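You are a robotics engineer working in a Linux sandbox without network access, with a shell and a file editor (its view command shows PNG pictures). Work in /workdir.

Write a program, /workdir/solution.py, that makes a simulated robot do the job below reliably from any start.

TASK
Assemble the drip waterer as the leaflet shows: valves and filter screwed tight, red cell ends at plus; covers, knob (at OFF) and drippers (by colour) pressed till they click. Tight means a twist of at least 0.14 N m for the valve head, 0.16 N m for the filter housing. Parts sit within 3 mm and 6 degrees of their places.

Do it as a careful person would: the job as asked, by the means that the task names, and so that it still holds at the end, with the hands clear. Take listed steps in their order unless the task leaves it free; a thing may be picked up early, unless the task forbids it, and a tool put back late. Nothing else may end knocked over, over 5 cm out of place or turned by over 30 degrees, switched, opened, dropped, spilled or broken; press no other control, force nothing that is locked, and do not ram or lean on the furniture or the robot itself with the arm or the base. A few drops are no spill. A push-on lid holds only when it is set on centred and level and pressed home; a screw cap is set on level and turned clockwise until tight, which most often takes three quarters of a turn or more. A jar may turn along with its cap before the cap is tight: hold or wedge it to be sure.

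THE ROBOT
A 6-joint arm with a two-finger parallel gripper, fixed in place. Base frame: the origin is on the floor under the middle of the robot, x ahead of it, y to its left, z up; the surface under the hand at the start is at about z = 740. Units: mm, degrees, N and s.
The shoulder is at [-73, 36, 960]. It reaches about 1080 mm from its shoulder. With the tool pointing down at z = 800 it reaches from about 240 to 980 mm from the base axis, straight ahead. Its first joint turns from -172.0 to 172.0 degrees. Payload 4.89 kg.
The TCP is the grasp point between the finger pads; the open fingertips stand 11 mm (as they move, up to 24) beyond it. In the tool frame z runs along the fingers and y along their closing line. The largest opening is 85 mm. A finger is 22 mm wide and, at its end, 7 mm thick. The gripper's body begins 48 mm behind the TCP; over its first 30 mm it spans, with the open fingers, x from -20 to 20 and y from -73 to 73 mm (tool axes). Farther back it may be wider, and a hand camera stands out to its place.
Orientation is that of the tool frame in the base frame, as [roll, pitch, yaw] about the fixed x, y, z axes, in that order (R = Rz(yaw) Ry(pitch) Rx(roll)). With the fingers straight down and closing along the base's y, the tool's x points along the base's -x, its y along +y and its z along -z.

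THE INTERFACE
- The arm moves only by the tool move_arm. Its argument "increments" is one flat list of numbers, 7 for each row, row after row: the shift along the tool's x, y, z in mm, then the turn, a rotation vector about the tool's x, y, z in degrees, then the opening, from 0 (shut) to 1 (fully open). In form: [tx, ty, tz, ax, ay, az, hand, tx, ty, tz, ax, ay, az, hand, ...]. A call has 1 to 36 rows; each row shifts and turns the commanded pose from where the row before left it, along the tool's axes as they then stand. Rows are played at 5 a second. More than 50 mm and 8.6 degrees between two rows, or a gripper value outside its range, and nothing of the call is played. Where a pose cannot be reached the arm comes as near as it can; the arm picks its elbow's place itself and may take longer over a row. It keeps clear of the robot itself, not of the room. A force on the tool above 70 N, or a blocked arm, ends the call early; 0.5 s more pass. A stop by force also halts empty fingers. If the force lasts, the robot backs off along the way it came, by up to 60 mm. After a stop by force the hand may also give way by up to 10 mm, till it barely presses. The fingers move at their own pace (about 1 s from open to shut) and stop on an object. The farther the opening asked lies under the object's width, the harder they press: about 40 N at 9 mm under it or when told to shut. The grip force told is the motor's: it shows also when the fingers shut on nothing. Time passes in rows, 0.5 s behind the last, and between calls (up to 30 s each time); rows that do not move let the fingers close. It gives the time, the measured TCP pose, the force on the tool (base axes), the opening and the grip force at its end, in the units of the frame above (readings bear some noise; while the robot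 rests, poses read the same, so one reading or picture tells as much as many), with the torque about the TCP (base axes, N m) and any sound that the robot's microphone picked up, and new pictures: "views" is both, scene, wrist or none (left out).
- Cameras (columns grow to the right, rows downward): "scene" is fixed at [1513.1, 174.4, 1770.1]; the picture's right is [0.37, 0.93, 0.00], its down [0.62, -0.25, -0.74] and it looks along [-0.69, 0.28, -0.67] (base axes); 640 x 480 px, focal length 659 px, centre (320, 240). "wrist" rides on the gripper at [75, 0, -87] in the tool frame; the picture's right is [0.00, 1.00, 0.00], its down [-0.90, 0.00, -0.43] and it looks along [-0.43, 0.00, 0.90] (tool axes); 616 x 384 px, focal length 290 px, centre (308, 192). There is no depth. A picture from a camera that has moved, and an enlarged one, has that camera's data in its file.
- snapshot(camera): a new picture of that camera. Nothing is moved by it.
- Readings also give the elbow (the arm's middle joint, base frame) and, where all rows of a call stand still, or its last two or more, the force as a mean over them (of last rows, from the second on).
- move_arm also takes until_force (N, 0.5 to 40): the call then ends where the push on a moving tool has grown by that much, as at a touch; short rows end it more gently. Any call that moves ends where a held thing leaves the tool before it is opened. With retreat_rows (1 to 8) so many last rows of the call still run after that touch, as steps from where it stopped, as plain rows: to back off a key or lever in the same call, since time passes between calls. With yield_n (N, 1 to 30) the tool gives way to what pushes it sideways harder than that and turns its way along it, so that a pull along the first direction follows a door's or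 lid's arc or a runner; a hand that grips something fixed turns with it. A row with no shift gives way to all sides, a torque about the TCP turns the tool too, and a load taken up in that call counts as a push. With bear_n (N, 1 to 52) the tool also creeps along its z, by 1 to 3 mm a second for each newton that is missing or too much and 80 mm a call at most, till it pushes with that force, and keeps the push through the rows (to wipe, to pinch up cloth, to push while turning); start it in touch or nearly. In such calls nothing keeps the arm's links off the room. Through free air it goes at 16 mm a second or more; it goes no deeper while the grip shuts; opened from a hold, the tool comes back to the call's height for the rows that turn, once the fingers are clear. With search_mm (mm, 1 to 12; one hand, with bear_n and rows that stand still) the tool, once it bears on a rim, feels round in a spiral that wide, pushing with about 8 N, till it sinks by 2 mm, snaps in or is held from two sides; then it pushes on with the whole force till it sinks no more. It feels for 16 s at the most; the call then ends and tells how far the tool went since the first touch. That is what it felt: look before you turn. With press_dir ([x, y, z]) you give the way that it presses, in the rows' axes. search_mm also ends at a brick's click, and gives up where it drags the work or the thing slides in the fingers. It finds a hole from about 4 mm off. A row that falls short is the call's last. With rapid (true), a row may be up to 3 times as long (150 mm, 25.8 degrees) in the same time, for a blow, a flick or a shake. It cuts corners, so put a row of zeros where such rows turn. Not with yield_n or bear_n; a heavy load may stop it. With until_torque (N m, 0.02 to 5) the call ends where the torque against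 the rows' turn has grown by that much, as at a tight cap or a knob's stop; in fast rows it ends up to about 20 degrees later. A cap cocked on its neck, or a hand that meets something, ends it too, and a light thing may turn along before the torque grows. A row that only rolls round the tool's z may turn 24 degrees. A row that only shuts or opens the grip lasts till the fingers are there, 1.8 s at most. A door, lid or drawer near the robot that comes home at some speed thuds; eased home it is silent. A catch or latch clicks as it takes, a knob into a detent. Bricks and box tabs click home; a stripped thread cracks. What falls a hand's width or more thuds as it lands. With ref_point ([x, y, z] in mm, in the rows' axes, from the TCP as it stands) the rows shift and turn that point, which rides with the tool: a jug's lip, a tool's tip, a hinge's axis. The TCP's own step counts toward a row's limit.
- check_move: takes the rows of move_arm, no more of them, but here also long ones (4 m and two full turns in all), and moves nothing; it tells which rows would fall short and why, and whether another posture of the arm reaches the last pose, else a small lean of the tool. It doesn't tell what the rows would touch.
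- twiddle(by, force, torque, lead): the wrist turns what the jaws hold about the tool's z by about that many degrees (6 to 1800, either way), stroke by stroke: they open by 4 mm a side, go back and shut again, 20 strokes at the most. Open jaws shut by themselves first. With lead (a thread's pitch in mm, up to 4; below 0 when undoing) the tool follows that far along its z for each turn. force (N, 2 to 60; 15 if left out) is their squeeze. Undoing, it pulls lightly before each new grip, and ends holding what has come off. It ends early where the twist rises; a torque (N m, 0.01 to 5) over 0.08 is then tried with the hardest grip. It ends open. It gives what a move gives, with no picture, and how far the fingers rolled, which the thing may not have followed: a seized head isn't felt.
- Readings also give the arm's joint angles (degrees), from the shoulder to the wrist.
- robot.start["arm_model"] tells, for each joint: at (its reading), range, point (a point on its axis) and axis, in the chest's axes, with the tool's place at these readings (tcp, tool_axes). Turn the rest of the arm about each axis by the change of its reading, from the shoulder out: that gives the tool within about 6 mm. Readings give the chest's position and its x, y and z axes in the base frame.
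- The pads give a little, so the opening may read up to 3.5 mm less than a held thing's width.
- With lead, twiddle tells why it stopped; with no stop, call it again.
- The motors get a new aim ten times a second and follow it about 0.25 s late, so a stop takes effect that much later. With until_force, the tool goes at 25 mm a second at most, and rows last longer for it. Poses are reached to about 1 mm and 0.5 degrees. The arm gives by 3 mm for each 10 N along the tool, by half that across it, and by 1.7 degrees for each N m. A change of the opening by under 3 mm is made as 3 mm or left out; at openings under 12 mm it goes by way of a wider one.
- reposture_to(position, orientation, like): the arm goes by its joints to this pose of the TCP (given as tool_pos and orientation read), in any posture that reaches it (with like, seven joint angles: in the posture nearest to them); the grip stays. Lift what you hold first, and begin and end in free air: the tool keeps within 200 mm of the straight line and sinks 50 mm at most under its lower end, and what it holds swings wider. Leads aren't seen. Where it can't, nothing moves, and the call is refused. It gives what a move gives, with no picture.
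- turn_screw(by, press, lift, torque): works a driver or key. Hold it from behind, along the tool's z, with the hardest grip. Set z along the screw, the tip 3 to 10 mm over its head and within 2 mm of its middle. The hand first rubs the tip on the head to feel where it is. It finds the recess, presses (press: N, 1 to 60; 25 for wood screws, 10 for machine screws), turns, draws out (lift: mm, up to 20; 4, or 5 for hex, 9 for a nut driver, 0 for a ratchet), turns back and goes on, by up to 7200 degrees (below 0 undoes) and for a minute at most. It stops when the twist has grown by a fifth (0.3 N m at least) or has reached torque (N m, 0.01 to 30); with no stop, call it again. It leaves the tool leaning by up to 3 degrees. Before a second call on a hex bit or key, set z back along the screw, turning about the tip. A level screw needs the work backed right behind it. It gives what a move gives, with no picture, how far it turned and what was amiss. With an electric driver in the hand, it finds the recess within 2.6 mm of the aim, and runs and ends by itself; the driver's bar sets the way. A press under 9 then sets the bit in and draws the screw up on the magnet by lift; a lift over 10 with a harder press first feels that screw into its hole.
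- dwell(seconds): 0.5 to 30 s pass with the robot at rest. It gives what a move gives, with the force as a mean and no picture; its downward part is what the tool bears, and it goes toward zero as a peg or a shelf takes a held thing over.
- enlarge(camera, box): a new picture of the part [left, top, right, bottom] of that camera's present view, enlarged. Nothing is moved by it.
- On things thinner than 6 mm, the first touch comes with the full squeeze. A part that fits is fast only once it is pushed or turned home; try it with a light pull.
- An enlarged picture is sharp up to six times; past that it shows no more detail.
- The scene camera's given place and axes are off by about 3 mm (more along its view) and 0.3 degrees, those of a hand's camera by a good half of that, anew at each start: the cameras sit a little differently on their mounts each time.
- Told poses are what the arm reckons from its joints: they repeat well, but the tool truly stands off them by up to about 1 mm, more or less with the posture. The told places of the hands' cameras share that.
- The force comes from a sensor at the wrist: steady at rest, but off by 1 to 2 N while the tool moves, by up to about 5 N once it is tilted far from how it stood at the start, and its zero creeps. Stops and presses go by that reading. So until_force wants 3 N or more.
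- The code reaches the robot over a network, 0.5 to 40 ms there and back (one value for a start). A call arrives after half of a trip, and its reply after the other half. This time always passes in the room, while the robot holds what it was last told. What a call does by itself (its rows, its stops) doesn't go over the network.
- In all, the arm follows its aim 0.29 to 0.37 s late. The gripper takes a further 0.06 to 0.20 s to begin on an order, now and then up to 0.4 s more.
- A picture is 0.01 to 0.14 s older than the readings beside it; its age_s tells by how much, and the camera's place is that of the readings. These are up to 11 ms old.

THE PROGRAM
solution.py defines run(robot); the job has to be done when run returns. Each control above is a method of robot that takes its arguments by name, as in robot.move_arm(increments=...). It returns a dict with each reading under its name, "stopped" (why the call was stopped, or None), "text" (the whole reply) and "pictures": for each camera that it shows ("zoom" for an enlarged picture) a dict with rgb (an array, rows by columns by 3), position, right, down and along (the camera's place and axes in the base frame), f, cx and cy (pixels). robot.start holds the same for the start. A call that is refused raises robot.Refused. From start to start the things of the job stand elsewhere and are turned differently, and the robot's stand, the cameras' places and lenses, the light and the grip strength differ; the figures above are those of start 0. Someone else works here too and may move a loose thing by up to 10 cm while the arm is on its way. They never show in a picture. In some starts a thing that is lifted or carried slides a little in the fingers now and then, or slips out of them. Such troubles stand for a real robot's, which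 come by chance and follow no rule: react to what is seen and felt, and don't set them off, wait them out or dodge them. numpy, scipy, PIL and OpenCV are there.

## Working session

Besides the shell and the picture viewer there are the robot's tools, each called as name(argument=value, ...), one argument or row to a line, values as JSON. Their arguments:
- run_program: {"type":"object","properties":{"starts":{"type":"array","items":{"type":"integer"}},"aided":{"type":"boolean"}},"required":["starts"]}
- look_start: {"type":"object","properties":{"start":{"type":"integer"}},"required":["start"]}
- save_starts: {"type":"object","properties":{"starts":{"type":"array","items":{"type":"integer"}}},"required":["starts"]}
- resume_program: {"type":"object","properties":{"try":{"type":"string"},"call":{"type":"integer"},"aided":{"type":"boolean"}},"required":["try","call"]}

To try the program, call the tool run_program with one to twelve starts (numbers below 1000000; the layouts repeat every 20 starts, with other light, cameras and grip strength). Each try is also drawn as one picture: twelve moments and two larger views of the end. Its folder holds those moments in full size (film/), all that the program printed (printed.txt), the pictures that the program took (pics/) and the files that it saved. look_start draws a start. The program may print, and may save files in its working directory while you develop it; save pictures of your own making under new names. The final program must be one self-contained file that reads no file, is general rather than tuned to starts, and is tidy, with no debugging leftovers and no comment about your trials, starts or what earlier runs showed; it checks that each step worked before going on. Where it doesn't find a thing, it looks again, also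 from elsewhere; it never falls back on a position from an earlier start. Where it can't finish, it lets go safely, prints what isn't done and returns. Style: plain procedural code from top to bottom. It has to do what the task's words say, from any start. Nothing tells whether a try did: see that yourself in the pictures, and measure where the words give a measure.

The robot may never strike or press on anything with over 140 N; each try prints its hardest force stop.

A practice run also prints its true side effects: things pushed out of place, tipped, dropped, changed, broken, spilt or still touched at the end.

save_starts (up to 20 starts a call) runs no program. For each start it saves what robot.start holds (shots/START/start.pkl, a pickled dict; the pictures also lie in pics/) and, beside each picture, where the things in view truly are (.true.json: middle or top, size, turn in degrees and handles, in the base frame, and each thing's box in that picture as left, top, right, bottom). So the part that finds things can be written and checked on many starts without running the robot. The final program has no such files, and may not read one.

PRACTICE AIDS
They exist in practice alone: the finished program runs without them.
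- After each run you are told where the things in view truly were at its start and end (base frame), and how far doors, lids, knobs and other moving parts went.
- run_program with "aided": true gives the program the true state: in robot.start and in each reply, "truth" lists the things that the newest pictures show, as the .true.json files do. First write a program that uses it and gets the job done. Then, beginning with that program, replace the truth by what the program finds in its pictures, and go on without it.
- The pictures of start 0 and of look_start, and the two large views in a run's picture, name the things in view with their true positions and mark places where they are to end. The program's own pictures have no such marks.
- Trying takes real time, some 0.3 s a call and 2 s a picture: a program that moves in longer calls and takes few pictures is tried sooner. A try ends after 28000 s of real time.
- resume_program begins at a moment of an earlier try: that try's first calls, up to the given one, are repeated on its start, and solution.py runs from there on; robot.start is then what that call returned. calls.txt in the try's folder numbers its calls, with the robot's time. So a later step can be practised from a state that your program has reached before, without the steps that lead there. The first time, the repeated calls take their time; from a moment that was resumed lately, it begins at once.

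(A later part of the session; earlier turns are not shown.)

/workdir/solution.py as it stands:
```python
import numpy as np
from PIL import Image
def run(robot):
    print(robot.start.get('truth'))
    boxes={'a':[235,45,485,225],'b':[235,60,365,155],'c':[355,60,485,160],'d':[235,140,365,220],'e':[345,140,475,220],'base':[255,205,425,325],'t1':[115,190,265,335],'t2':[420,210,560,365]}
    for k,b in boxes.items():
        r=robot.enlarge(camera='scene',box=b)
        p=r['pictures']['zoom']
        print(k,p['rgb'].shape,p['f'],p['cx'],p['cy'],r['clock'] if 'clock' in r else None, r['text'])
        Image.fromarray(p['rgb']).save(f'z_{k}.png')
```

View /tmp/a.png

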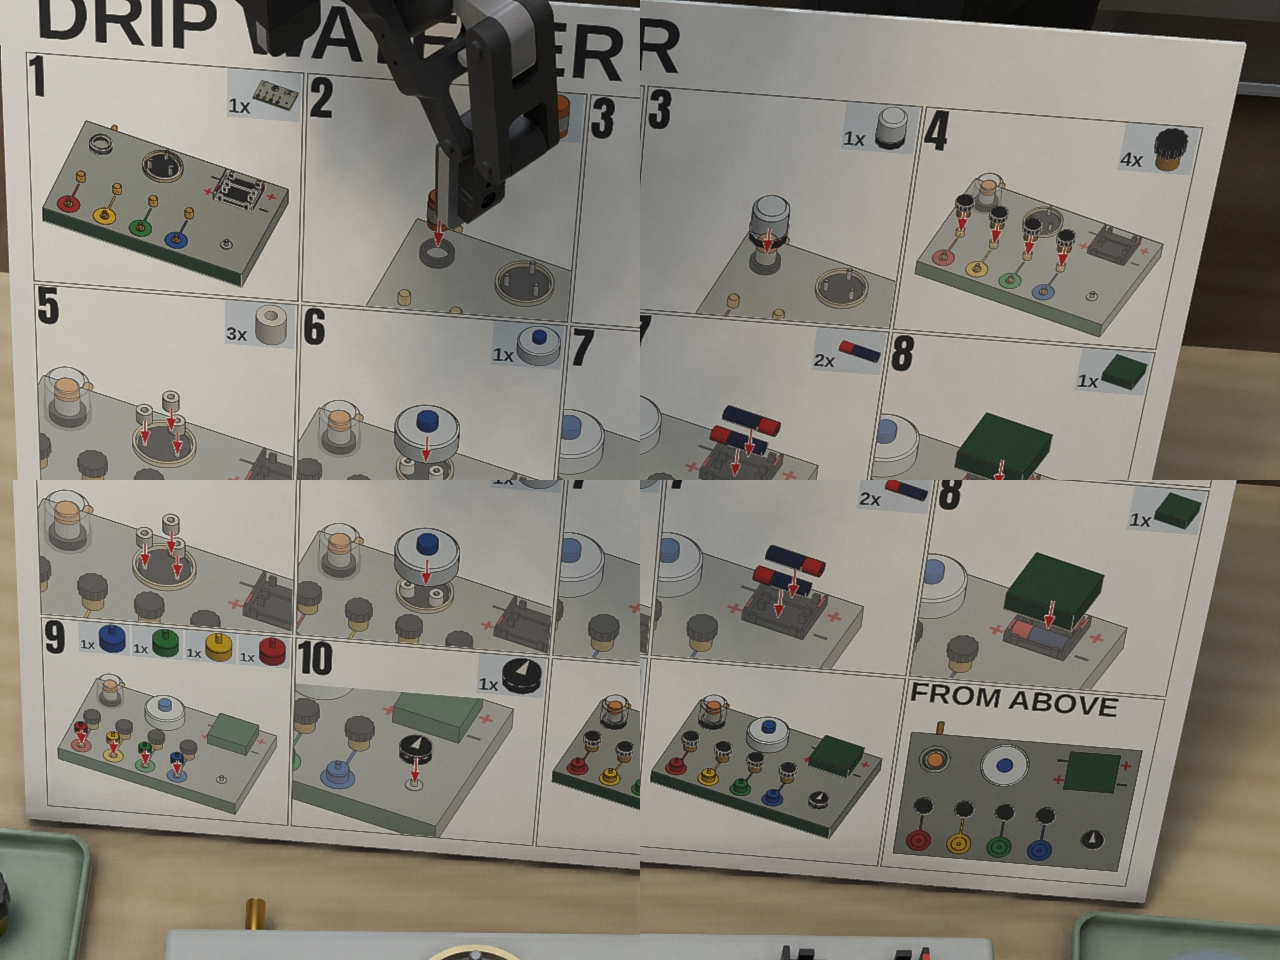

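View /tmp/b.png

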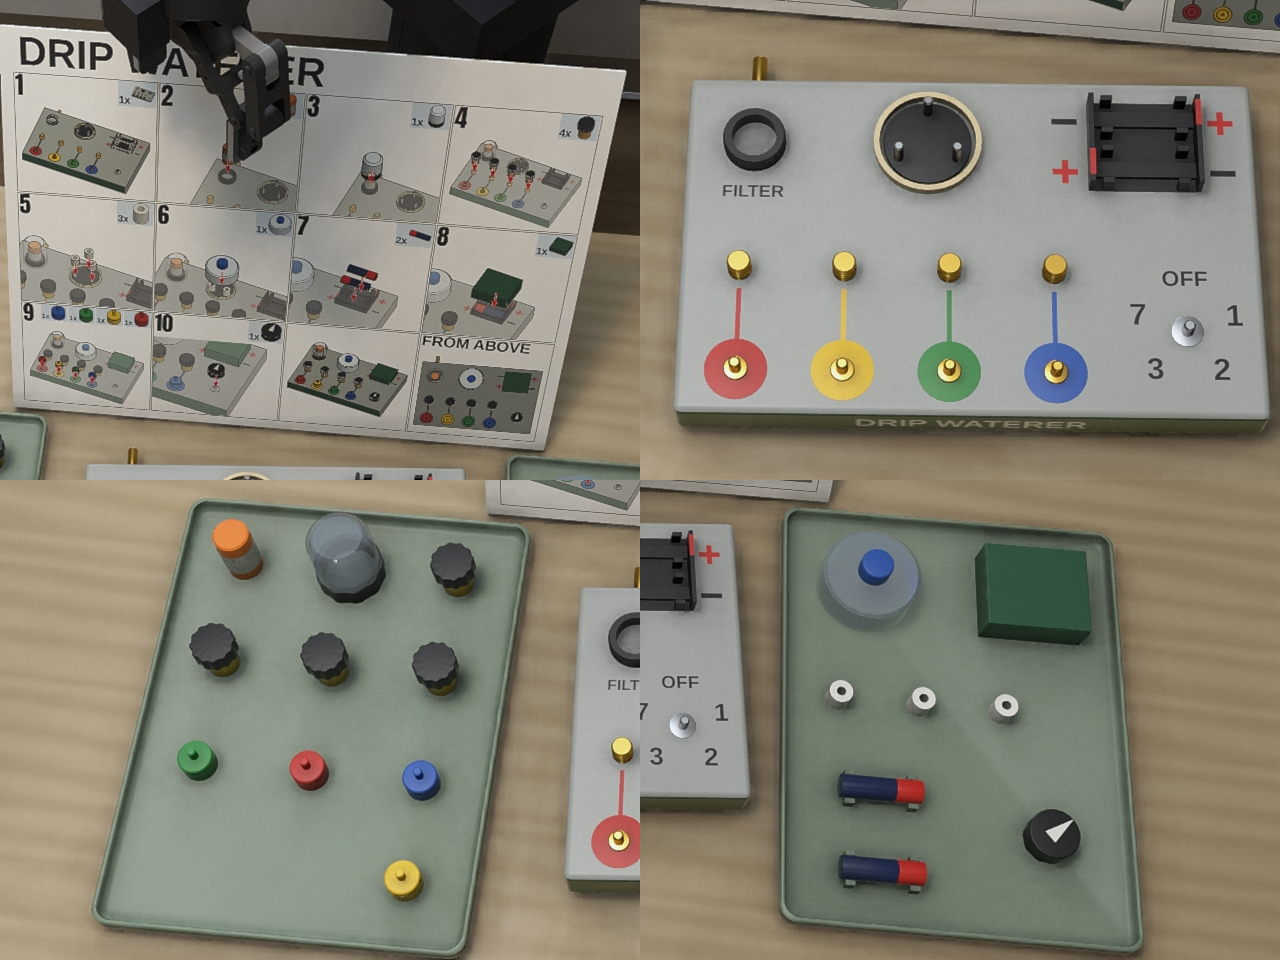

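View /workdir/runs/002_start12/film.png

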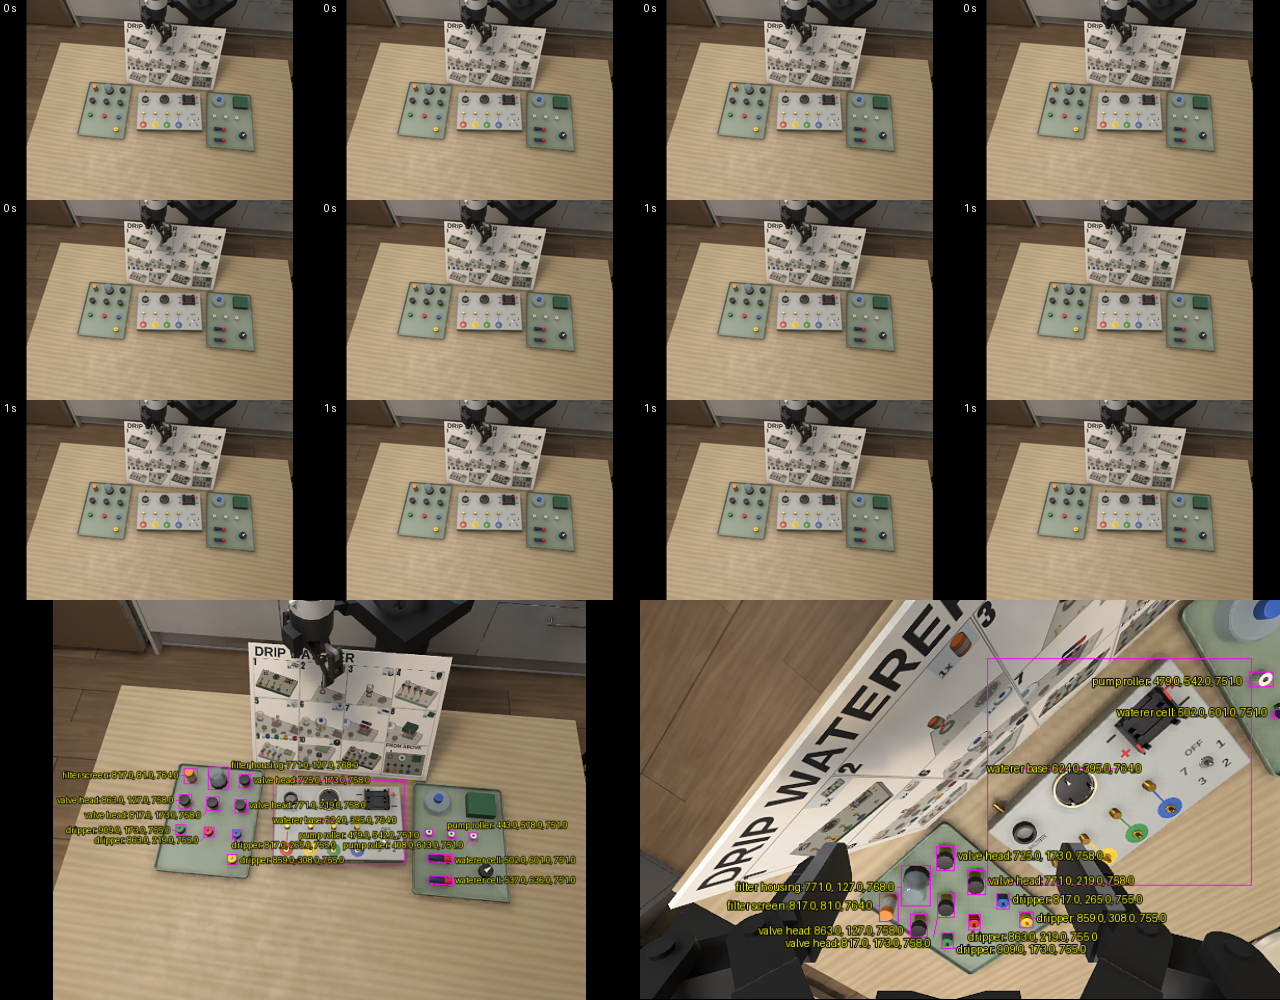

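```bash
mkdir -p /workdir/dev; cd /workdir; cat runs/002_start12/calls.txt; cat runs/002_start12/pics/001_zoom.json; cat > dev/lib0.py <<'E'
import numpy as np, pickle
from scipy.spatial.transform import Rotation as Rot
S={}
def Rof(r): return Rot.from_euler('xyz',r['orientation'],degrees=True).as_matrix()
def down(yaw,tilt=0): return Rot.from_euler('xyz',[180,0,yaw],degrees=True).as_matrix()@Rot.from_euler('y',tilt,degrees=True).as_matrix()
def note(r):
    if 'tool_pos' in r:
        S['p']=np.array(r['tool_pos'],float);S['R']=Rof(r);S['r']=r
    return r
def show(tag,r=None):
    r=r or S['r']
    print(tag,'|',r['text'].replace('\n','; ').split('; joint')[0],'| j',r.get('joint angles'),'|',r['stopped'],'|',r['text'].split('chest axes')[-1].split('\n',1)[1:] )
def rows_to(p0,R0,p,R,hand,step=40,astep=8):
    rv=Rot.from_matrix(R0.T@R).as_rotvec(degrees=True)
    n=max(1,int(np.ceil(max(np.linalg.norm(p-p0)/step,np.linalg.norm(rv)/astep))))
    rows=[];Rc=R0
    for i in range(n):
        rows.append(list(Rc.T@(p-p0)/n)+list(rv/n)+[hand]);Rc=Rc@Rot.from_rotvec(rv/n,degrees=True).as_matrix()
    return rows
def go(robot,p=None,R=None,hand=None,step=40,astep=8,**kw):
    p=S['p'] if p is None else np.array(p,float);R=S['R'] if R is None else R
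    if hand is not None:S['hand']=hand/85
    rows=rows_to(S['p'],S['R'],p,R,S.get('hand',1),step,astep)
    for i in range(0,len(rows),36):
        r=note(robot.move_arm(increments=[float(x) for row in rows[i:i+36] for x in row],**kw))
        if r['stopped']:break
    return r
def proj(c,P):
    d=np.asarray(P,float)-c['position'];z=d@c['along']
    return np.stack([c['cx']+c['f']*(d@c['right'])/z,c['cy']+c['f']*(d@c['down'])/z],-1)
PICS={}
def snap(robot,name,cam='wrist'):
    r=robot.snapshot(camera=cam);c=r['pictures'][cam];c['tp']=S['p'];c['tR']=S['R'];PICS[name]=c;return c
def zoom(robot,name,c,P,k=4,cam='wrist'):
    u,v=proj(c,P);h,w=c['rgb'].shape[:2]
    a,b=w/k/2,h/k/2
    u=np.clip(u,a,w-a);v=np.clip(v,b,h-b)
    r=robot.enlarge(camera=cam,box=[int(u-a),int(v-b),int(u+a),int(v+b)]);z=r['pictures']['zoom'];z['tp']=S['p'];z['tR']=S['R'];PICS[name]=z;return z
def save(): pickle.dump(PICS,open('pics.pkl','wb'))
E
cat dev/lib0.py > solution.py; cat >> solution.py <<'E'
def run(robot):
    note(robot.start)
    b=robot.start['truth'][0];a=np.radians(b['yaw'])
    def B(u,v,z): return np.array([b['centre'][0]+u*np.cos(a)-v*np.sin(a),b['centre'][1]+u*np.sin(a)+v*np.cos(a),z])
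    go(robot,[S['p'][0],S['p'][1],1100]);show('up')
    for i,(yaw,u,v,z) in enumerate([(90,0,-60,950),(0,0,0,900),(180,0,0,900),(0,-90,0,860),(0,60,0,860),(180,-60,0,860),(180,90,0,860),(90,-80,-30,860),(90,80,-30,860),(45,0,0,860),(135,0,0,860)]):
        R=down(b['yaw']+yaw)
        if abs(Rot.from_matrix(S['R'].T@R).magnitude())>2.5: go(robot,B(0,-60,900),down(b['yaw']+90))
        if i==0: go(robot,B(u,v,1100),R)
        go(robot,B(u,v,z),R);print('want',B(u,v,z).round(1),(b['yaw']+yaw));show('at')
        c=snap(robot,f'w{i}')
        print(c['position'],c['right'],c['down'],c['along'],c['f'])
        if i in (3,5,7):
            zoom(robot,f'w{i}_filter',c,B(-110,58,775),4);zoom(robot,f'w{i}_valve',c,B(-110,-10,775),4);zoom(robot,f'w{i}_drip',c,B(-110,-62,775),4)
        if i in (4,6,8):
            zoom(robot,f'w{i}_cell',c,B(90,55,775),3);zoom(robot,f'w{i}_knob',c,B(110,-40,775),4)
        if i in (9,10):
            zoom(robot,f'w{i}_pump',c,B(-20,55,775),3)
    snap(robot,'scene','scene')
    save()
E
```

```text
1 0.0 s enlarge
2 0.2 s enlarge
3 0.4 s enlarge
4 0.6 s enlarge
5 0.8 s enlarge
6 0.9 s enlarge
7 1.1 s enlarge
8 1.3 s enlarge
{"position": [908.3, 665.9, 1744.1], "right": [-0.7662, 0.6425, 0.0], "down": [0.5835, 0.6959, -0.4186], "along": [-0.269, -0.3208, -0.9082], "f": 1429.1, "cx": 217.6, "cy": 508.8, "age_s": 0.089}
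```

run_program(
  starts=[12],
  aided=true,
)

```text
start 12: the program ran to its end; ended at 41 s after 45 calls; force stops 0; side effects: none; picture: runs/004_start12/film.png
truly, at the start (base frame, mm): waterer base middle [624.0, 395.0, 764.0], turned 140.0 degrees; filter screen middle [817.0, 81.0, 764.0], turned 135.0 degrees; pump roller middle [479.0, 542.0, 751.0], turned 135.0 degrees; pump roller middle [443.0, 578.0, 751.0], turned 135.0 degrees; pump roller middle [408.0, 613.0, 751.0], turned 135.0 degrees; waterer cell middle [537.0, 636.0, 751.0], turned 135.0 degrees; waterer cell middle [502.0, 601.0, 751.0], turned 135.0 degrees; valve head middle [771.0, 219.0, 758.0], turned 135.0 degrees; dripper middle [863.0, 219.0, 755.0], turned 135.0 degrees; valve head middle [817.0, 173.0, 758.0], turned 135.0 degrees; dripper middle [859.0, 308.0, 755.0], turned 135.0 degrees; valve head middle [863.0, 127.0, 758.0], turned 135.0 degrees; dripper middle [909.0, 173.0, 755.0], turned 135.0 degrees; valve head middle [725.0, 173.0, 758.0], turned 135.0 degrees; dripper middle [817.0, 265.0, 755.0], turned 135.0 degrees; filter housing middle [771.0, 127.0, 768.0], turned 135.0 degrees
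truly, at the end (base frame, mm): waterer base middle [624.0, 395.0, 764.0], turned 140.0 degrees; filter screen middle [817.0, 81.0, 764.0], turned 135.0 degrees; pump roller middle [479.0, 542.0, 751.0], turned 135.0 degrees; pump roller middle [443.0, 578.0, 751.0], turned 135.0 degrees; pump roller middle [408.0, 613.0, 751.0], turned 135.0 degrees; waterer cell middle [537.0, 636.0, 751.0], turned 135.0 degrees; waterer cell middle [502.0, 601.0, 751.0], turned 135.0 degrees; valve head middle [771.0, 219.0, 758.0], turned 135.0 degrees; dripper middle [863.0, 219.0, 755.0], turned 135.0 degrees; valve head middle [817.0, 173.0, 758.0], turned 135.0 degrees; dripper middle [859.0, 308.0, 755.0], turned 135.0 degrees; valve head middle [863.0, 127.0, 758.0], turned 135.0 degrees; dripper middle [909.0, 173.0, 755.0], turned 135.0 degrees; valve head middle [725.0, 173.0, 758.0], turned 135.0 degrees; dripper middle [817.0, 265.0, 755.0], turned 135.0 degrees; filter housing middle [771.0, 127.0, 768.0], turned 135.0 degrees
ntact_force: [0.4, 0.2, -0.3]; moment: [-0.03, 0.07, -0.01]; width: 85.2; finger_force: 0.1 | j [28.5, 33.2, 0.0, 89.8, 123.0, 90.1, 68.6] | None | []
[520.2 481.9 948. ] [0.6439 0.7652 0.001 ] [ 0.6902 -0.5814  0.431 ] [ 0.3304 -0.2768 -0.9024] 290.4
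want [670.  356.4 860. ] 320.0
at | clock: 28.6; tool_pos: [670.0, 356.0, 861.4]; orientation: [-180.0, 0.4, -40.2]; contact_force: [0.4, 0.1, -0.1]; moment: [-0.03, 0.07, -0.01]; width: 85.2; finger_force: 0.1 | j [19.2, 36.8, 0.0, 83.2, 119.9, 89.7, -120.6] | None | []
[728.3 307.3 948.8] [-6.458e-01 -7.635e-01 -2.000e-04] [-0.687   0.581   0.4363] [-0.333   0.282  -0.8998] 290.4
want [555.1 452.9 860. ] 320.0
at | clock: 30.2; tool_pos: [554.4, 453.4, 858.6]; orientation: [179.8, -0.3, -39.8]; contact_force: [0.2, 0.1, -0.3]; moment: [0.0, 0.03, 0.01]; width: 85.2; finger_force: 0.0 | j [31.1, 32.9, 0.0, 90.6, 123.4, 90.3, -109.1] | None | []
[612.  405.8 946.9] [-0.6405 -0.768   0.0019] [-0.6941  0.58    0.4265] [-0.3287  0.2718 -0.9045] 290.4
want [704.6 366.6 860. ] 230.0
at | clock: 33.6; tool_pos: [704.4, 365.8, 860.2]; orientation: [179.8, 0.2, -130.4]; contact_force: [0.0, 0.1, 0.0]; moment: [-0.04, 0.02, 0.01]; width: 85.2; finger_force: 0.1 | j [19.1, 41.0, 0.0, 76.1, 117.2, 89.7, -30.5] | None | []
[656.1 308.  947.9] [-0.7614  0.6482  0.0034] [0.5853 0.6851 0.4338] [ 0.2789  0.3323 -0.901 ] 290.4
want [582.  469.4 860. ] 230.0
at | clock: 35.6; tool_pos: [581.1, 469.5, 859.7]; orientation: [-179.9, 0.1, -129.8]; contact_force: [0.3, -0.1, -0.1]; moment: [0.02, 0.03, 0.0]; width: 85.2; finger_force: 0.1 | j [31.0, 36.3, 0.0, 84.5, 120.9, 90.0, -19.2] | None | []
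[533.5 411.8 947.7] [-7.676e-01  6.408e-01 -4.000e-04] [0.5778 0.6925 0.4319] [ 0.2771  0.3313 -0.9019] 290.4
want [624. 395. 860.] 185.0
at | clock: 37.6; tool_pos: [623.8, 394.8, 859.6]; orientation: [179.9, -0.3, -175.0]; contact_force: [0.2, 0.1, -0.3]; moment: [-0.04, 0.07, 0.02]; width: 85.2; finger_force: 0.0 | j [23.7, 34.8, 0.0, 87.0, 121.6, 89.8, 18.7] | None | []
[549.9 387.8 948.2] [-0.0871  0.9962  0.003 ] [0.9013 0.0774 0.4264] [ 0.4245  0.0399 -0.9046] 290.4
want [624. 395. 860.] 275.0
at | clock: 40.8; tool_pos: [624.6, 395.2, 859.7]; orientation: [-179.6, -0.2, -85.0]; contact_force: [0.3, 0.2, -0.3]; moment: [-0.03, 0.07, 0.01]; width: 85.2; finger_force: 0.1 | j [23.9, 34.8, 0.0, 87.2, 122.3, 90.3, -71.1] | None | []
[630.8 320.6 948.1] [-0.9962 -0.0866 -0.0063] [-0.081   0.9002  0.4278] [-0.0313  0.4267 -0.9039] 290.4
```

```bash
cd /workdir; cat > dev/mont.py <<'E'
import sys,pickle,numpy as np,cv2
from PIL import Image
def mont(ims,cols,out,names=None,scale=1):
    h=max(i.shape[0] for i in ims);w=max(i.shape[1] for i in ims);rows=-(-len(ims)//cols)
    M=np.zeros((rows*h,cols*w,3),np.uint8)
    for k,i in enumerate(ims):
        i=np.ascontiguousarray(i).copy()
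        if names: cv2.putText(i,str(names[k]),(4,16),0,0.55,(255,255,0),1,cv2.LINE_AA)
        M[k//cols*h:k//cols*h+i.shape[0],k%cols*w:k%cols*w+i.shape[1]]=i
    if scale!=1:M=cv2.resize(M,None,fx=scale,fy=scale,interpolation=cv2.INTER_AREA)
    Image.fromarray(M).save(out)
if __name__=='__main__':
    P=pickle.load(open(sys.argv[1]+'/pics.pkl','rb'));import fnmatch
    ks=[k for pat in sys.argv[3:] for k in P if fnmatch.fnmatch(k,pat)]
    mont([P[k]['rgb'] for k in ks],int(sys.argv[2]),'/tmp/a.png',ks)
E
python3 dev/mont.py runs/004_start12 3 w0 w1 w2 w3 w4 w6 w7 w8 scene; grep -v '^\[' runs/004_start12/printed.txt | cut -c1-120 | head -14
```

```text
up | clock: 1.1; tool_pos: [530.7, 192.4, 1100.0]; orientation: [179.8, 0.1, 179.9]; contact_force: [0.1, 0.5, -0.5]; mo
want [662.6 441.  950. ] 230.0
at | clock: 4.9; tool_pos: [662.5, 440.3, 950.0]; orientation: [179.9, 0.1, -130.0]; contact_force: [0.3, 0.0, -0.2]; mo
want [624. 395. 900.] 140.0
at | clock: 8.1; tool_pos: [624.7, 395.4, 899.9]; orientation: [179.9, -0.1, 140.0]; contact_force: [-0.4, 0.3, -0.2]; m
want [624. 395. 900.] 320.0
at | clock: 14.3; tool_pos: [624.2, 395.5, 899.7]; orientation: [-179.9, -0.1, -40.2]; contact_force: [0.5, 0.3, -0.1]; 
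want [692.9 337.1 860. ] 140.0
at | clock: 20.6; tool_pos: [693.2, 336.8, 860.2]; orientation: [179.9, 0.0, 139.9]; contact_force: [-0.1, 0.5, -0.5]; m
want [578.  433.6 860. ] 140.0
at | clock: 22.2; tool_pos: [577.6, 433.8, 860.1]; orientation: [-180.0, 0.1, 140.0]; contact_force: [0.4, 0.2, -0.3]; m
want [670.  356.4 860. ] 320.0
at | clock: 28.6; tool_pos: [670.0, 356.0, 861.4]; orientation: [-180.0, 0.4, -40.2]; contact_force: [0.4, 0.1, -0.1]; m
want [555.1 452.9 860. ] 320.0
```

View /tmp/a.png

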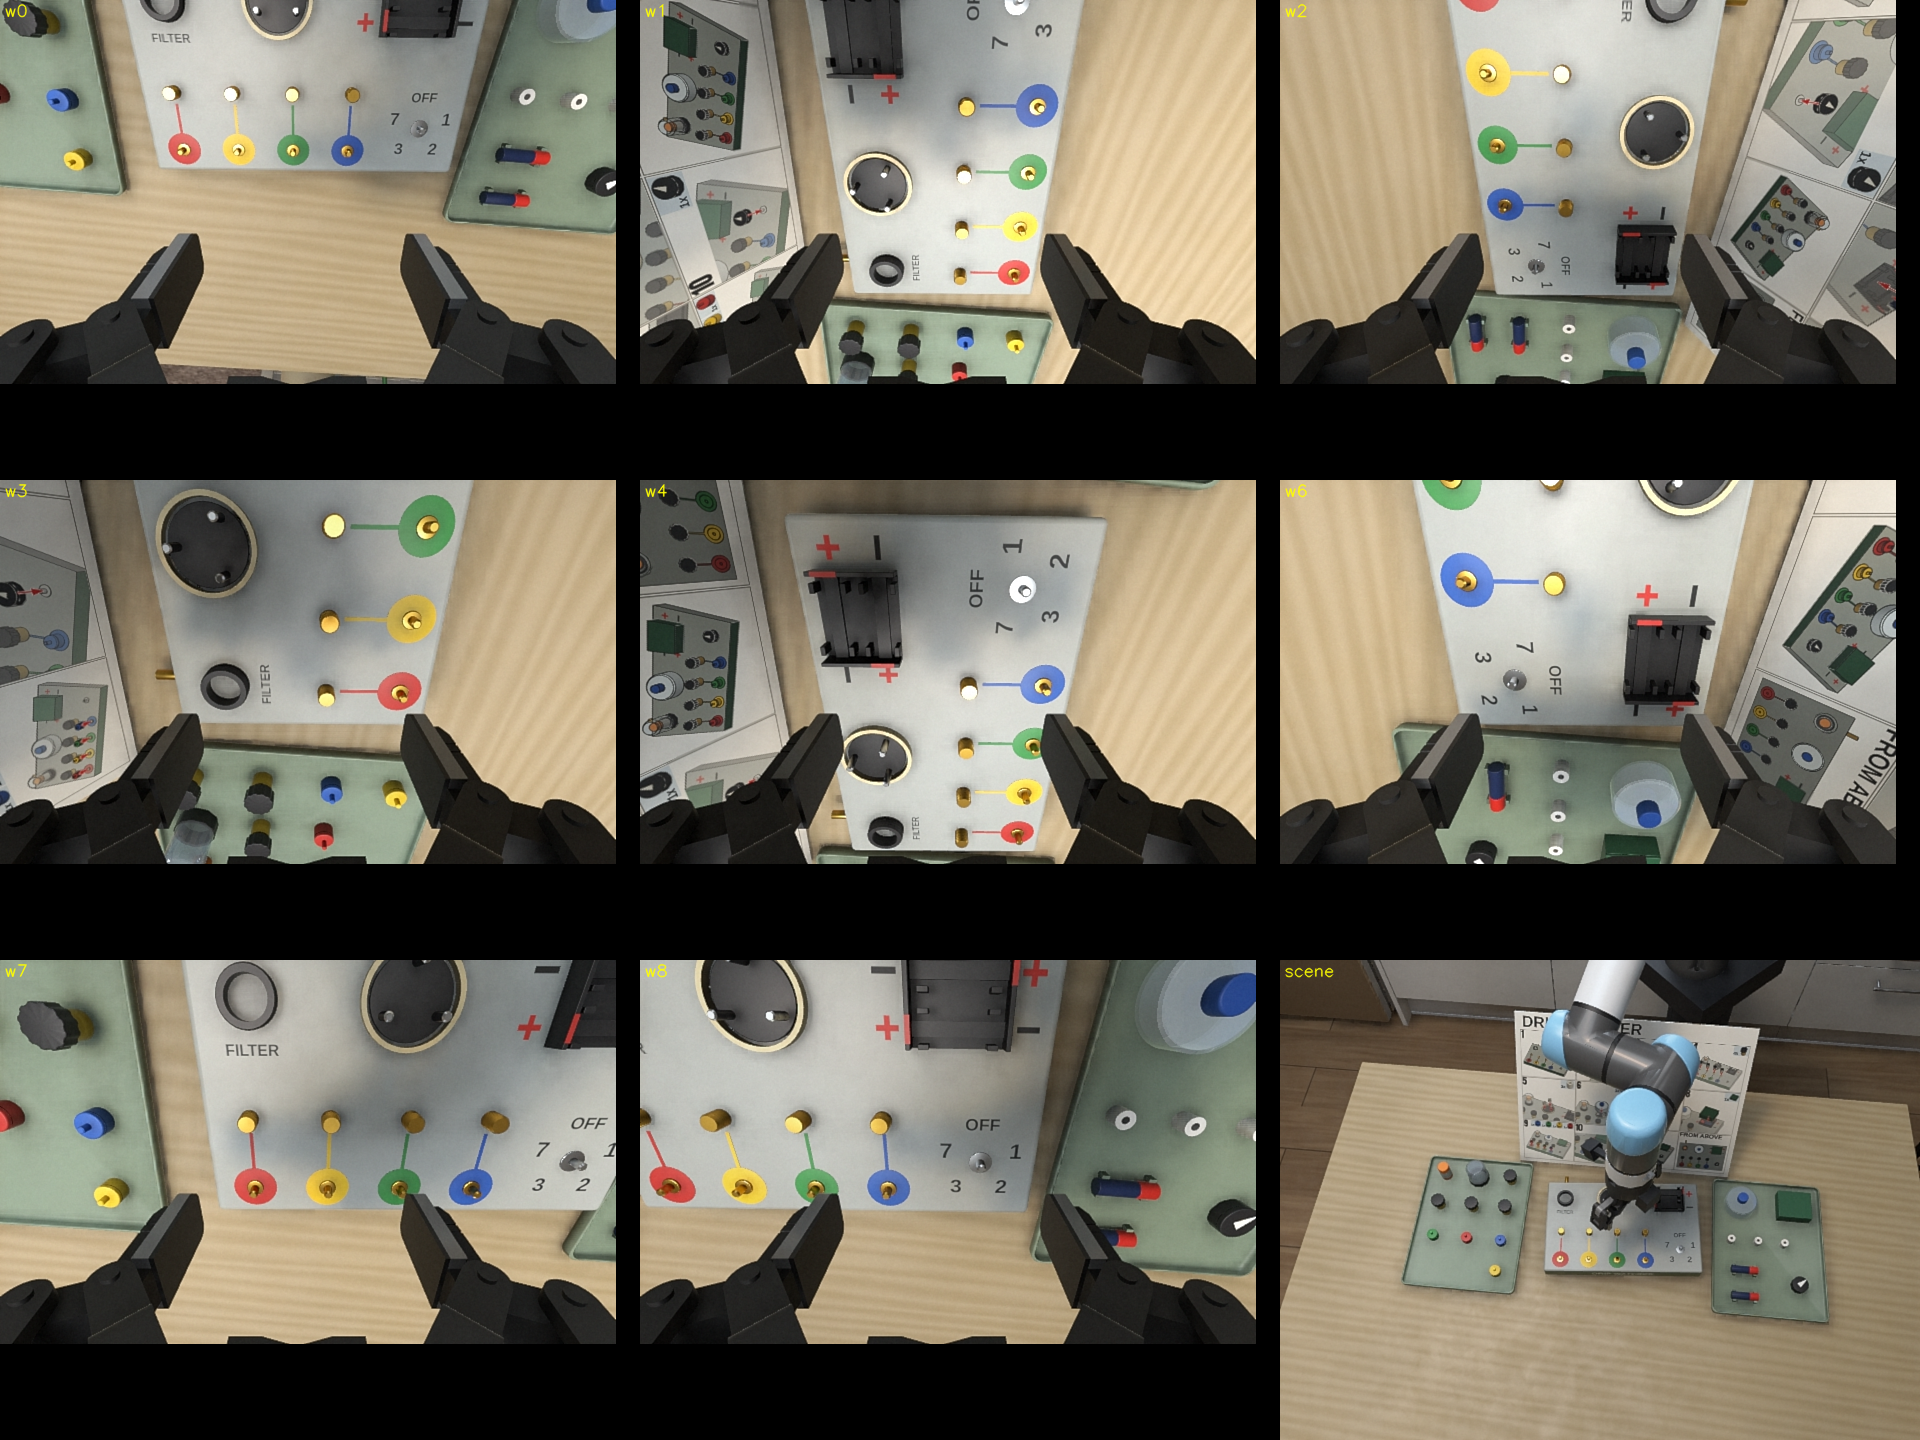

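```bash
cd /workdir; python3 dev/mont.py runs/004_start12 3 w3_* w4_* w6_* w9_pump w8_knob
```

```text
(no output)
```

View /tmp/a.png

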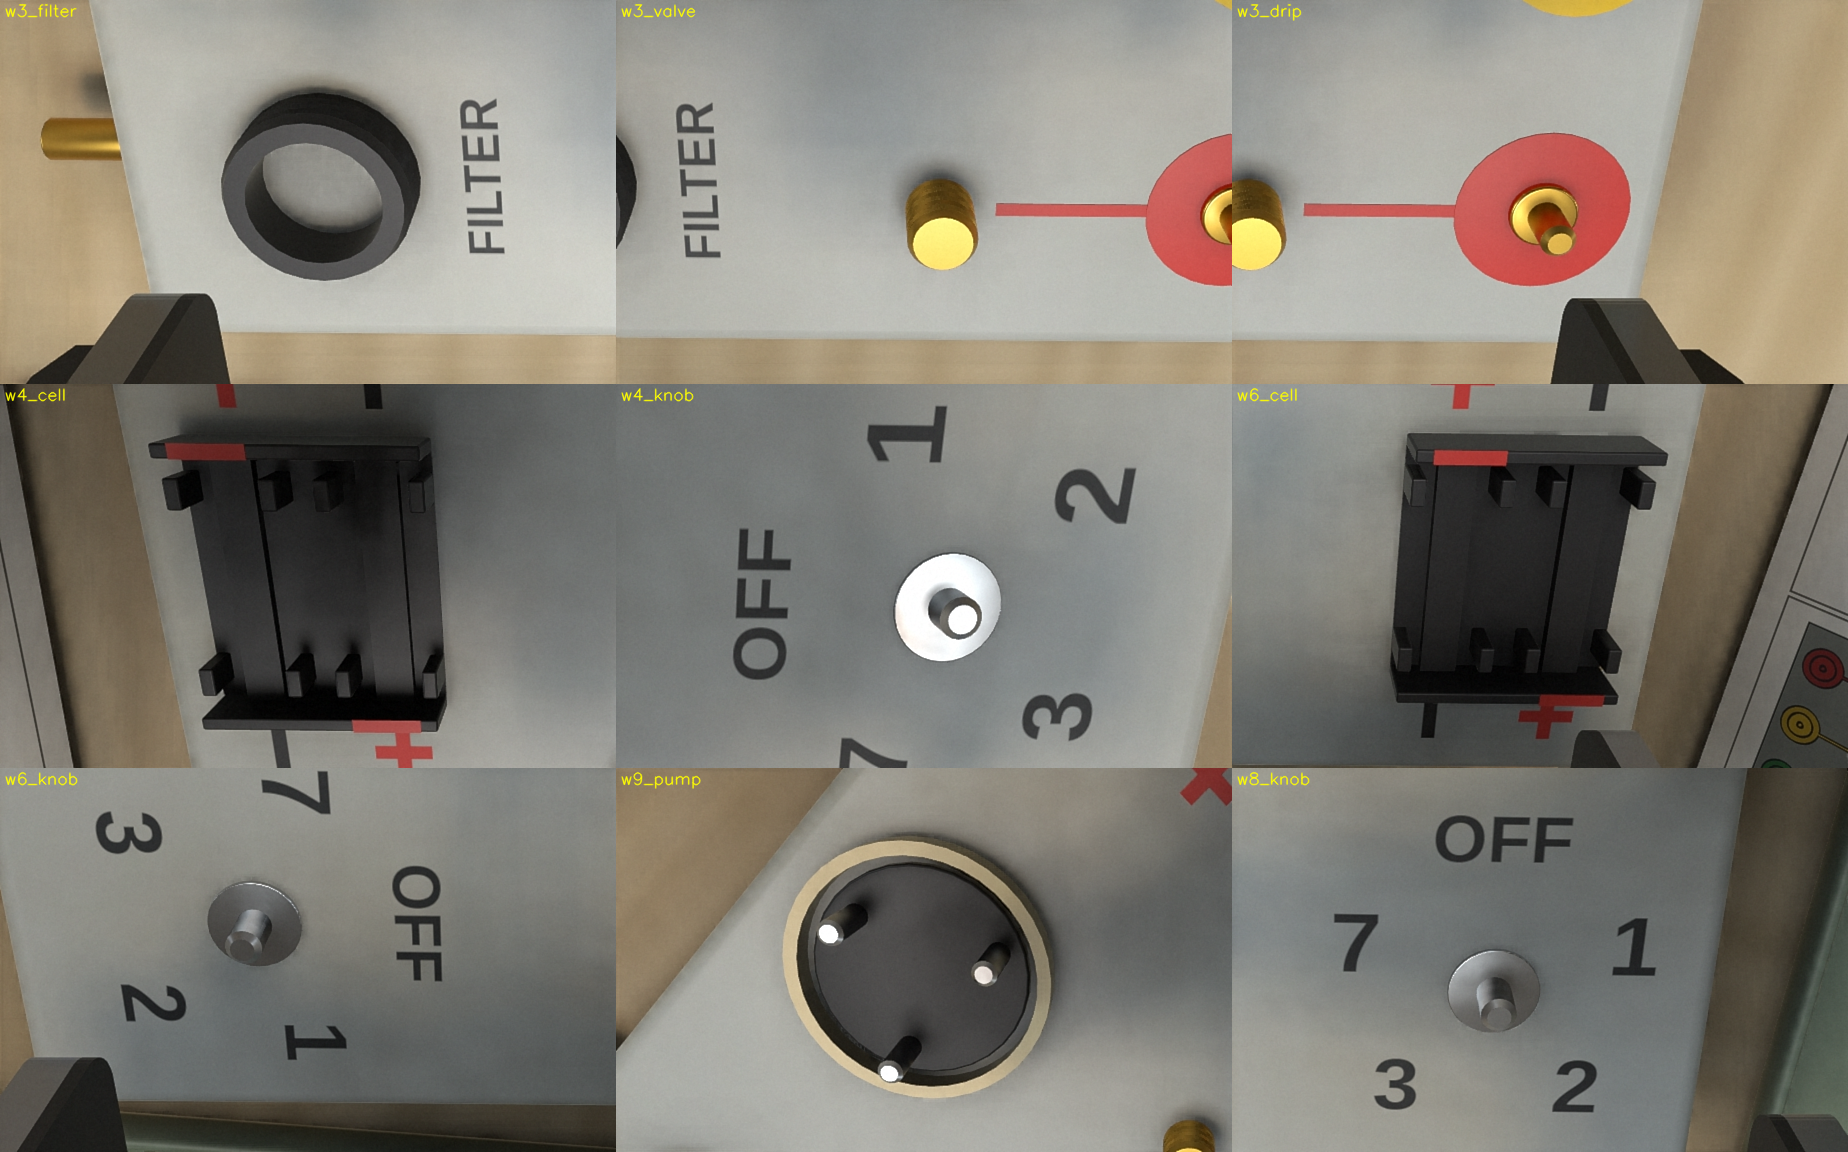

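```bash
cd /workdir; cat > dev/geo.py <<'E'
import numpy as np,cv2,pickle
from scipy.spatial.transform import Rotation as Rot
from scipy.optimize import least_squares
from scipy import ndimage as ndi
def proj(c,P):
    d=np.asarray(P,float)-c['position'];z=d@c['along']
    return np.stack([c['cx']+c['f']*(d@c['right'])/z,c['cy']+c['f']*(d@c['down'])/z],-1)
def ray(c,uv):
    uv=np.asarray(uv,float)
    return c['along']+(uv[...,:1]-c['cx'])/c['f']*c['right']+(uv[...,1:]-c['cy'])/c['f']*c['down']
def onz(c,uv,z):
    d=ray(c,uv);return c['position']+d*((z-c['position'][2])/d[...,2:])
def tri(obs):
    A=np.zeros((3,3));b=np.zeros(3)
    for c,uv in obs:
        d=ray(c,uv);d/=np.linalg.norm(d);M=np.eye(3)-np.outer(d,d);A+=M;b+=M@c['position']
    return np.linalg.solve(A,b)
def toW(b,P):
    a=np.radians(b[3]);R=np.array([[np.cos(a),-np.sin(a),0],[np.sin(a),np.cos(a),0],[0,0,1]]);return np.asarray(P,float)@R.T+b[:3]
def toB(b,P):
    a=np.radians(b[3]);R=np.array([[np.cos(a),-np.sin(a),0],[np.sin(a),np.cos(a),0],[0,0,1]]);return (np.asarray(P,float)-b[:3])@R
def samp(img,uv):
    uv=np.asarray(uv,np.float32)-0.5
    return cv2.remap(img,uv[...,0],uv[...,1],cv2.INTER_LINEAR)
def rect(c,b,box,z,k):
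    U,V=np.meshgrid(np.arange(box[0],box[2],1/k)+.5/k,np.arange(box[3],box[1],-1/k)-.5/k)
    return samp(c['rgb'],proj(c,toW(b,np.stack([U,V,U*0+z],-1))))
def corr(c,e):
    c=dict(c);R=c['tR'];c['position']=c['position']+R@e[:3]
    Q=R@Rot.from_rotvec(e[3:6],degrees=True).as_matrix()@R.T
    for k in('right','down','along'):c[k]=Q@c[k]
    return c
E
cat > /tmp/t.py <<'E'
import sys;sys.path.insert(0,'/workdir/dev')
from geo import *
P=pickle.load(open('/workdir/runs/004_start12/pics.pkl','rb'))
b=np.array([624,395,0,140.])
print(toB(b,tri([(P['w1'],(1030-640,226)) ,(P['w2'],(1488-1280,73))])))
print('OFF',toB(b,tri([(P['w4_knob'],(762-616,604-384)) ,(P['w6_knob'],(417,924-768)),(P['w8_knob'],(1503-1232,840-768))])))
print('knob top',toB(b,tri([(P['w4_knob'],(963-616,619-384)) ,(P['w6_knob'],(243,947-768)),(P['w8_knob'],(1498-1232,1016-768))])))
print('knob disc',toB(b,tri([(P['w4_knob'],(947-616,607-384)) ,(P['w6_knob'],(255,924-768)),(P['w8_knob'],(1494-1232,990-768))])))
for k in ['w1','w3','w6']:
    c=P[k];print(c['tR'].T@(c['position']-c['tp']),c['tR'].T@c['along'],c['tR'].T@c['right'],c['f'],c['cx'],c['cy'])
from mont import mont
mont([rect(P[k],b,[-160,-100,160,100],768,3) for k in ['w0','w1','w2','w4']],2,'/tmp/a.png')
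E
python3 /tmp/t.py
```

```text
[-63.53761891 -72.45545981 768.35602721]
OFF [104.33176611 -19.62840545 771.08220841]
knob top [103.83065933 -47.08014911 780.15028471]
knob disc [104.04060168 -46.92242023 771.45274043]
[ 74.53162906   0.27297388 -88.26971029] [-4.30307187e-01 -6.84090973e-04  9.02750529e-01] [-6.75926323e-04  9.99989643e-01  4.44129271e-04] 290.4 308.0 192.0
[ 74.72377095   0.24334102 -87.99970932] [-4.29231946e-01 -6.89442476e-04  9.03200172e-01] [-1.35242237e-03  1.00006628e+00  1.45444264e-04] 290.4 308.0 192.0
[ 7.51836640e+01  6.83346066e-03 -8.79080578e+01] [-0.43124669 -0.00156487  0.90225441] [-4.71392728e-04  1.00003256e+00  1.58828046e-03] 290.4 308.0 192.0
```

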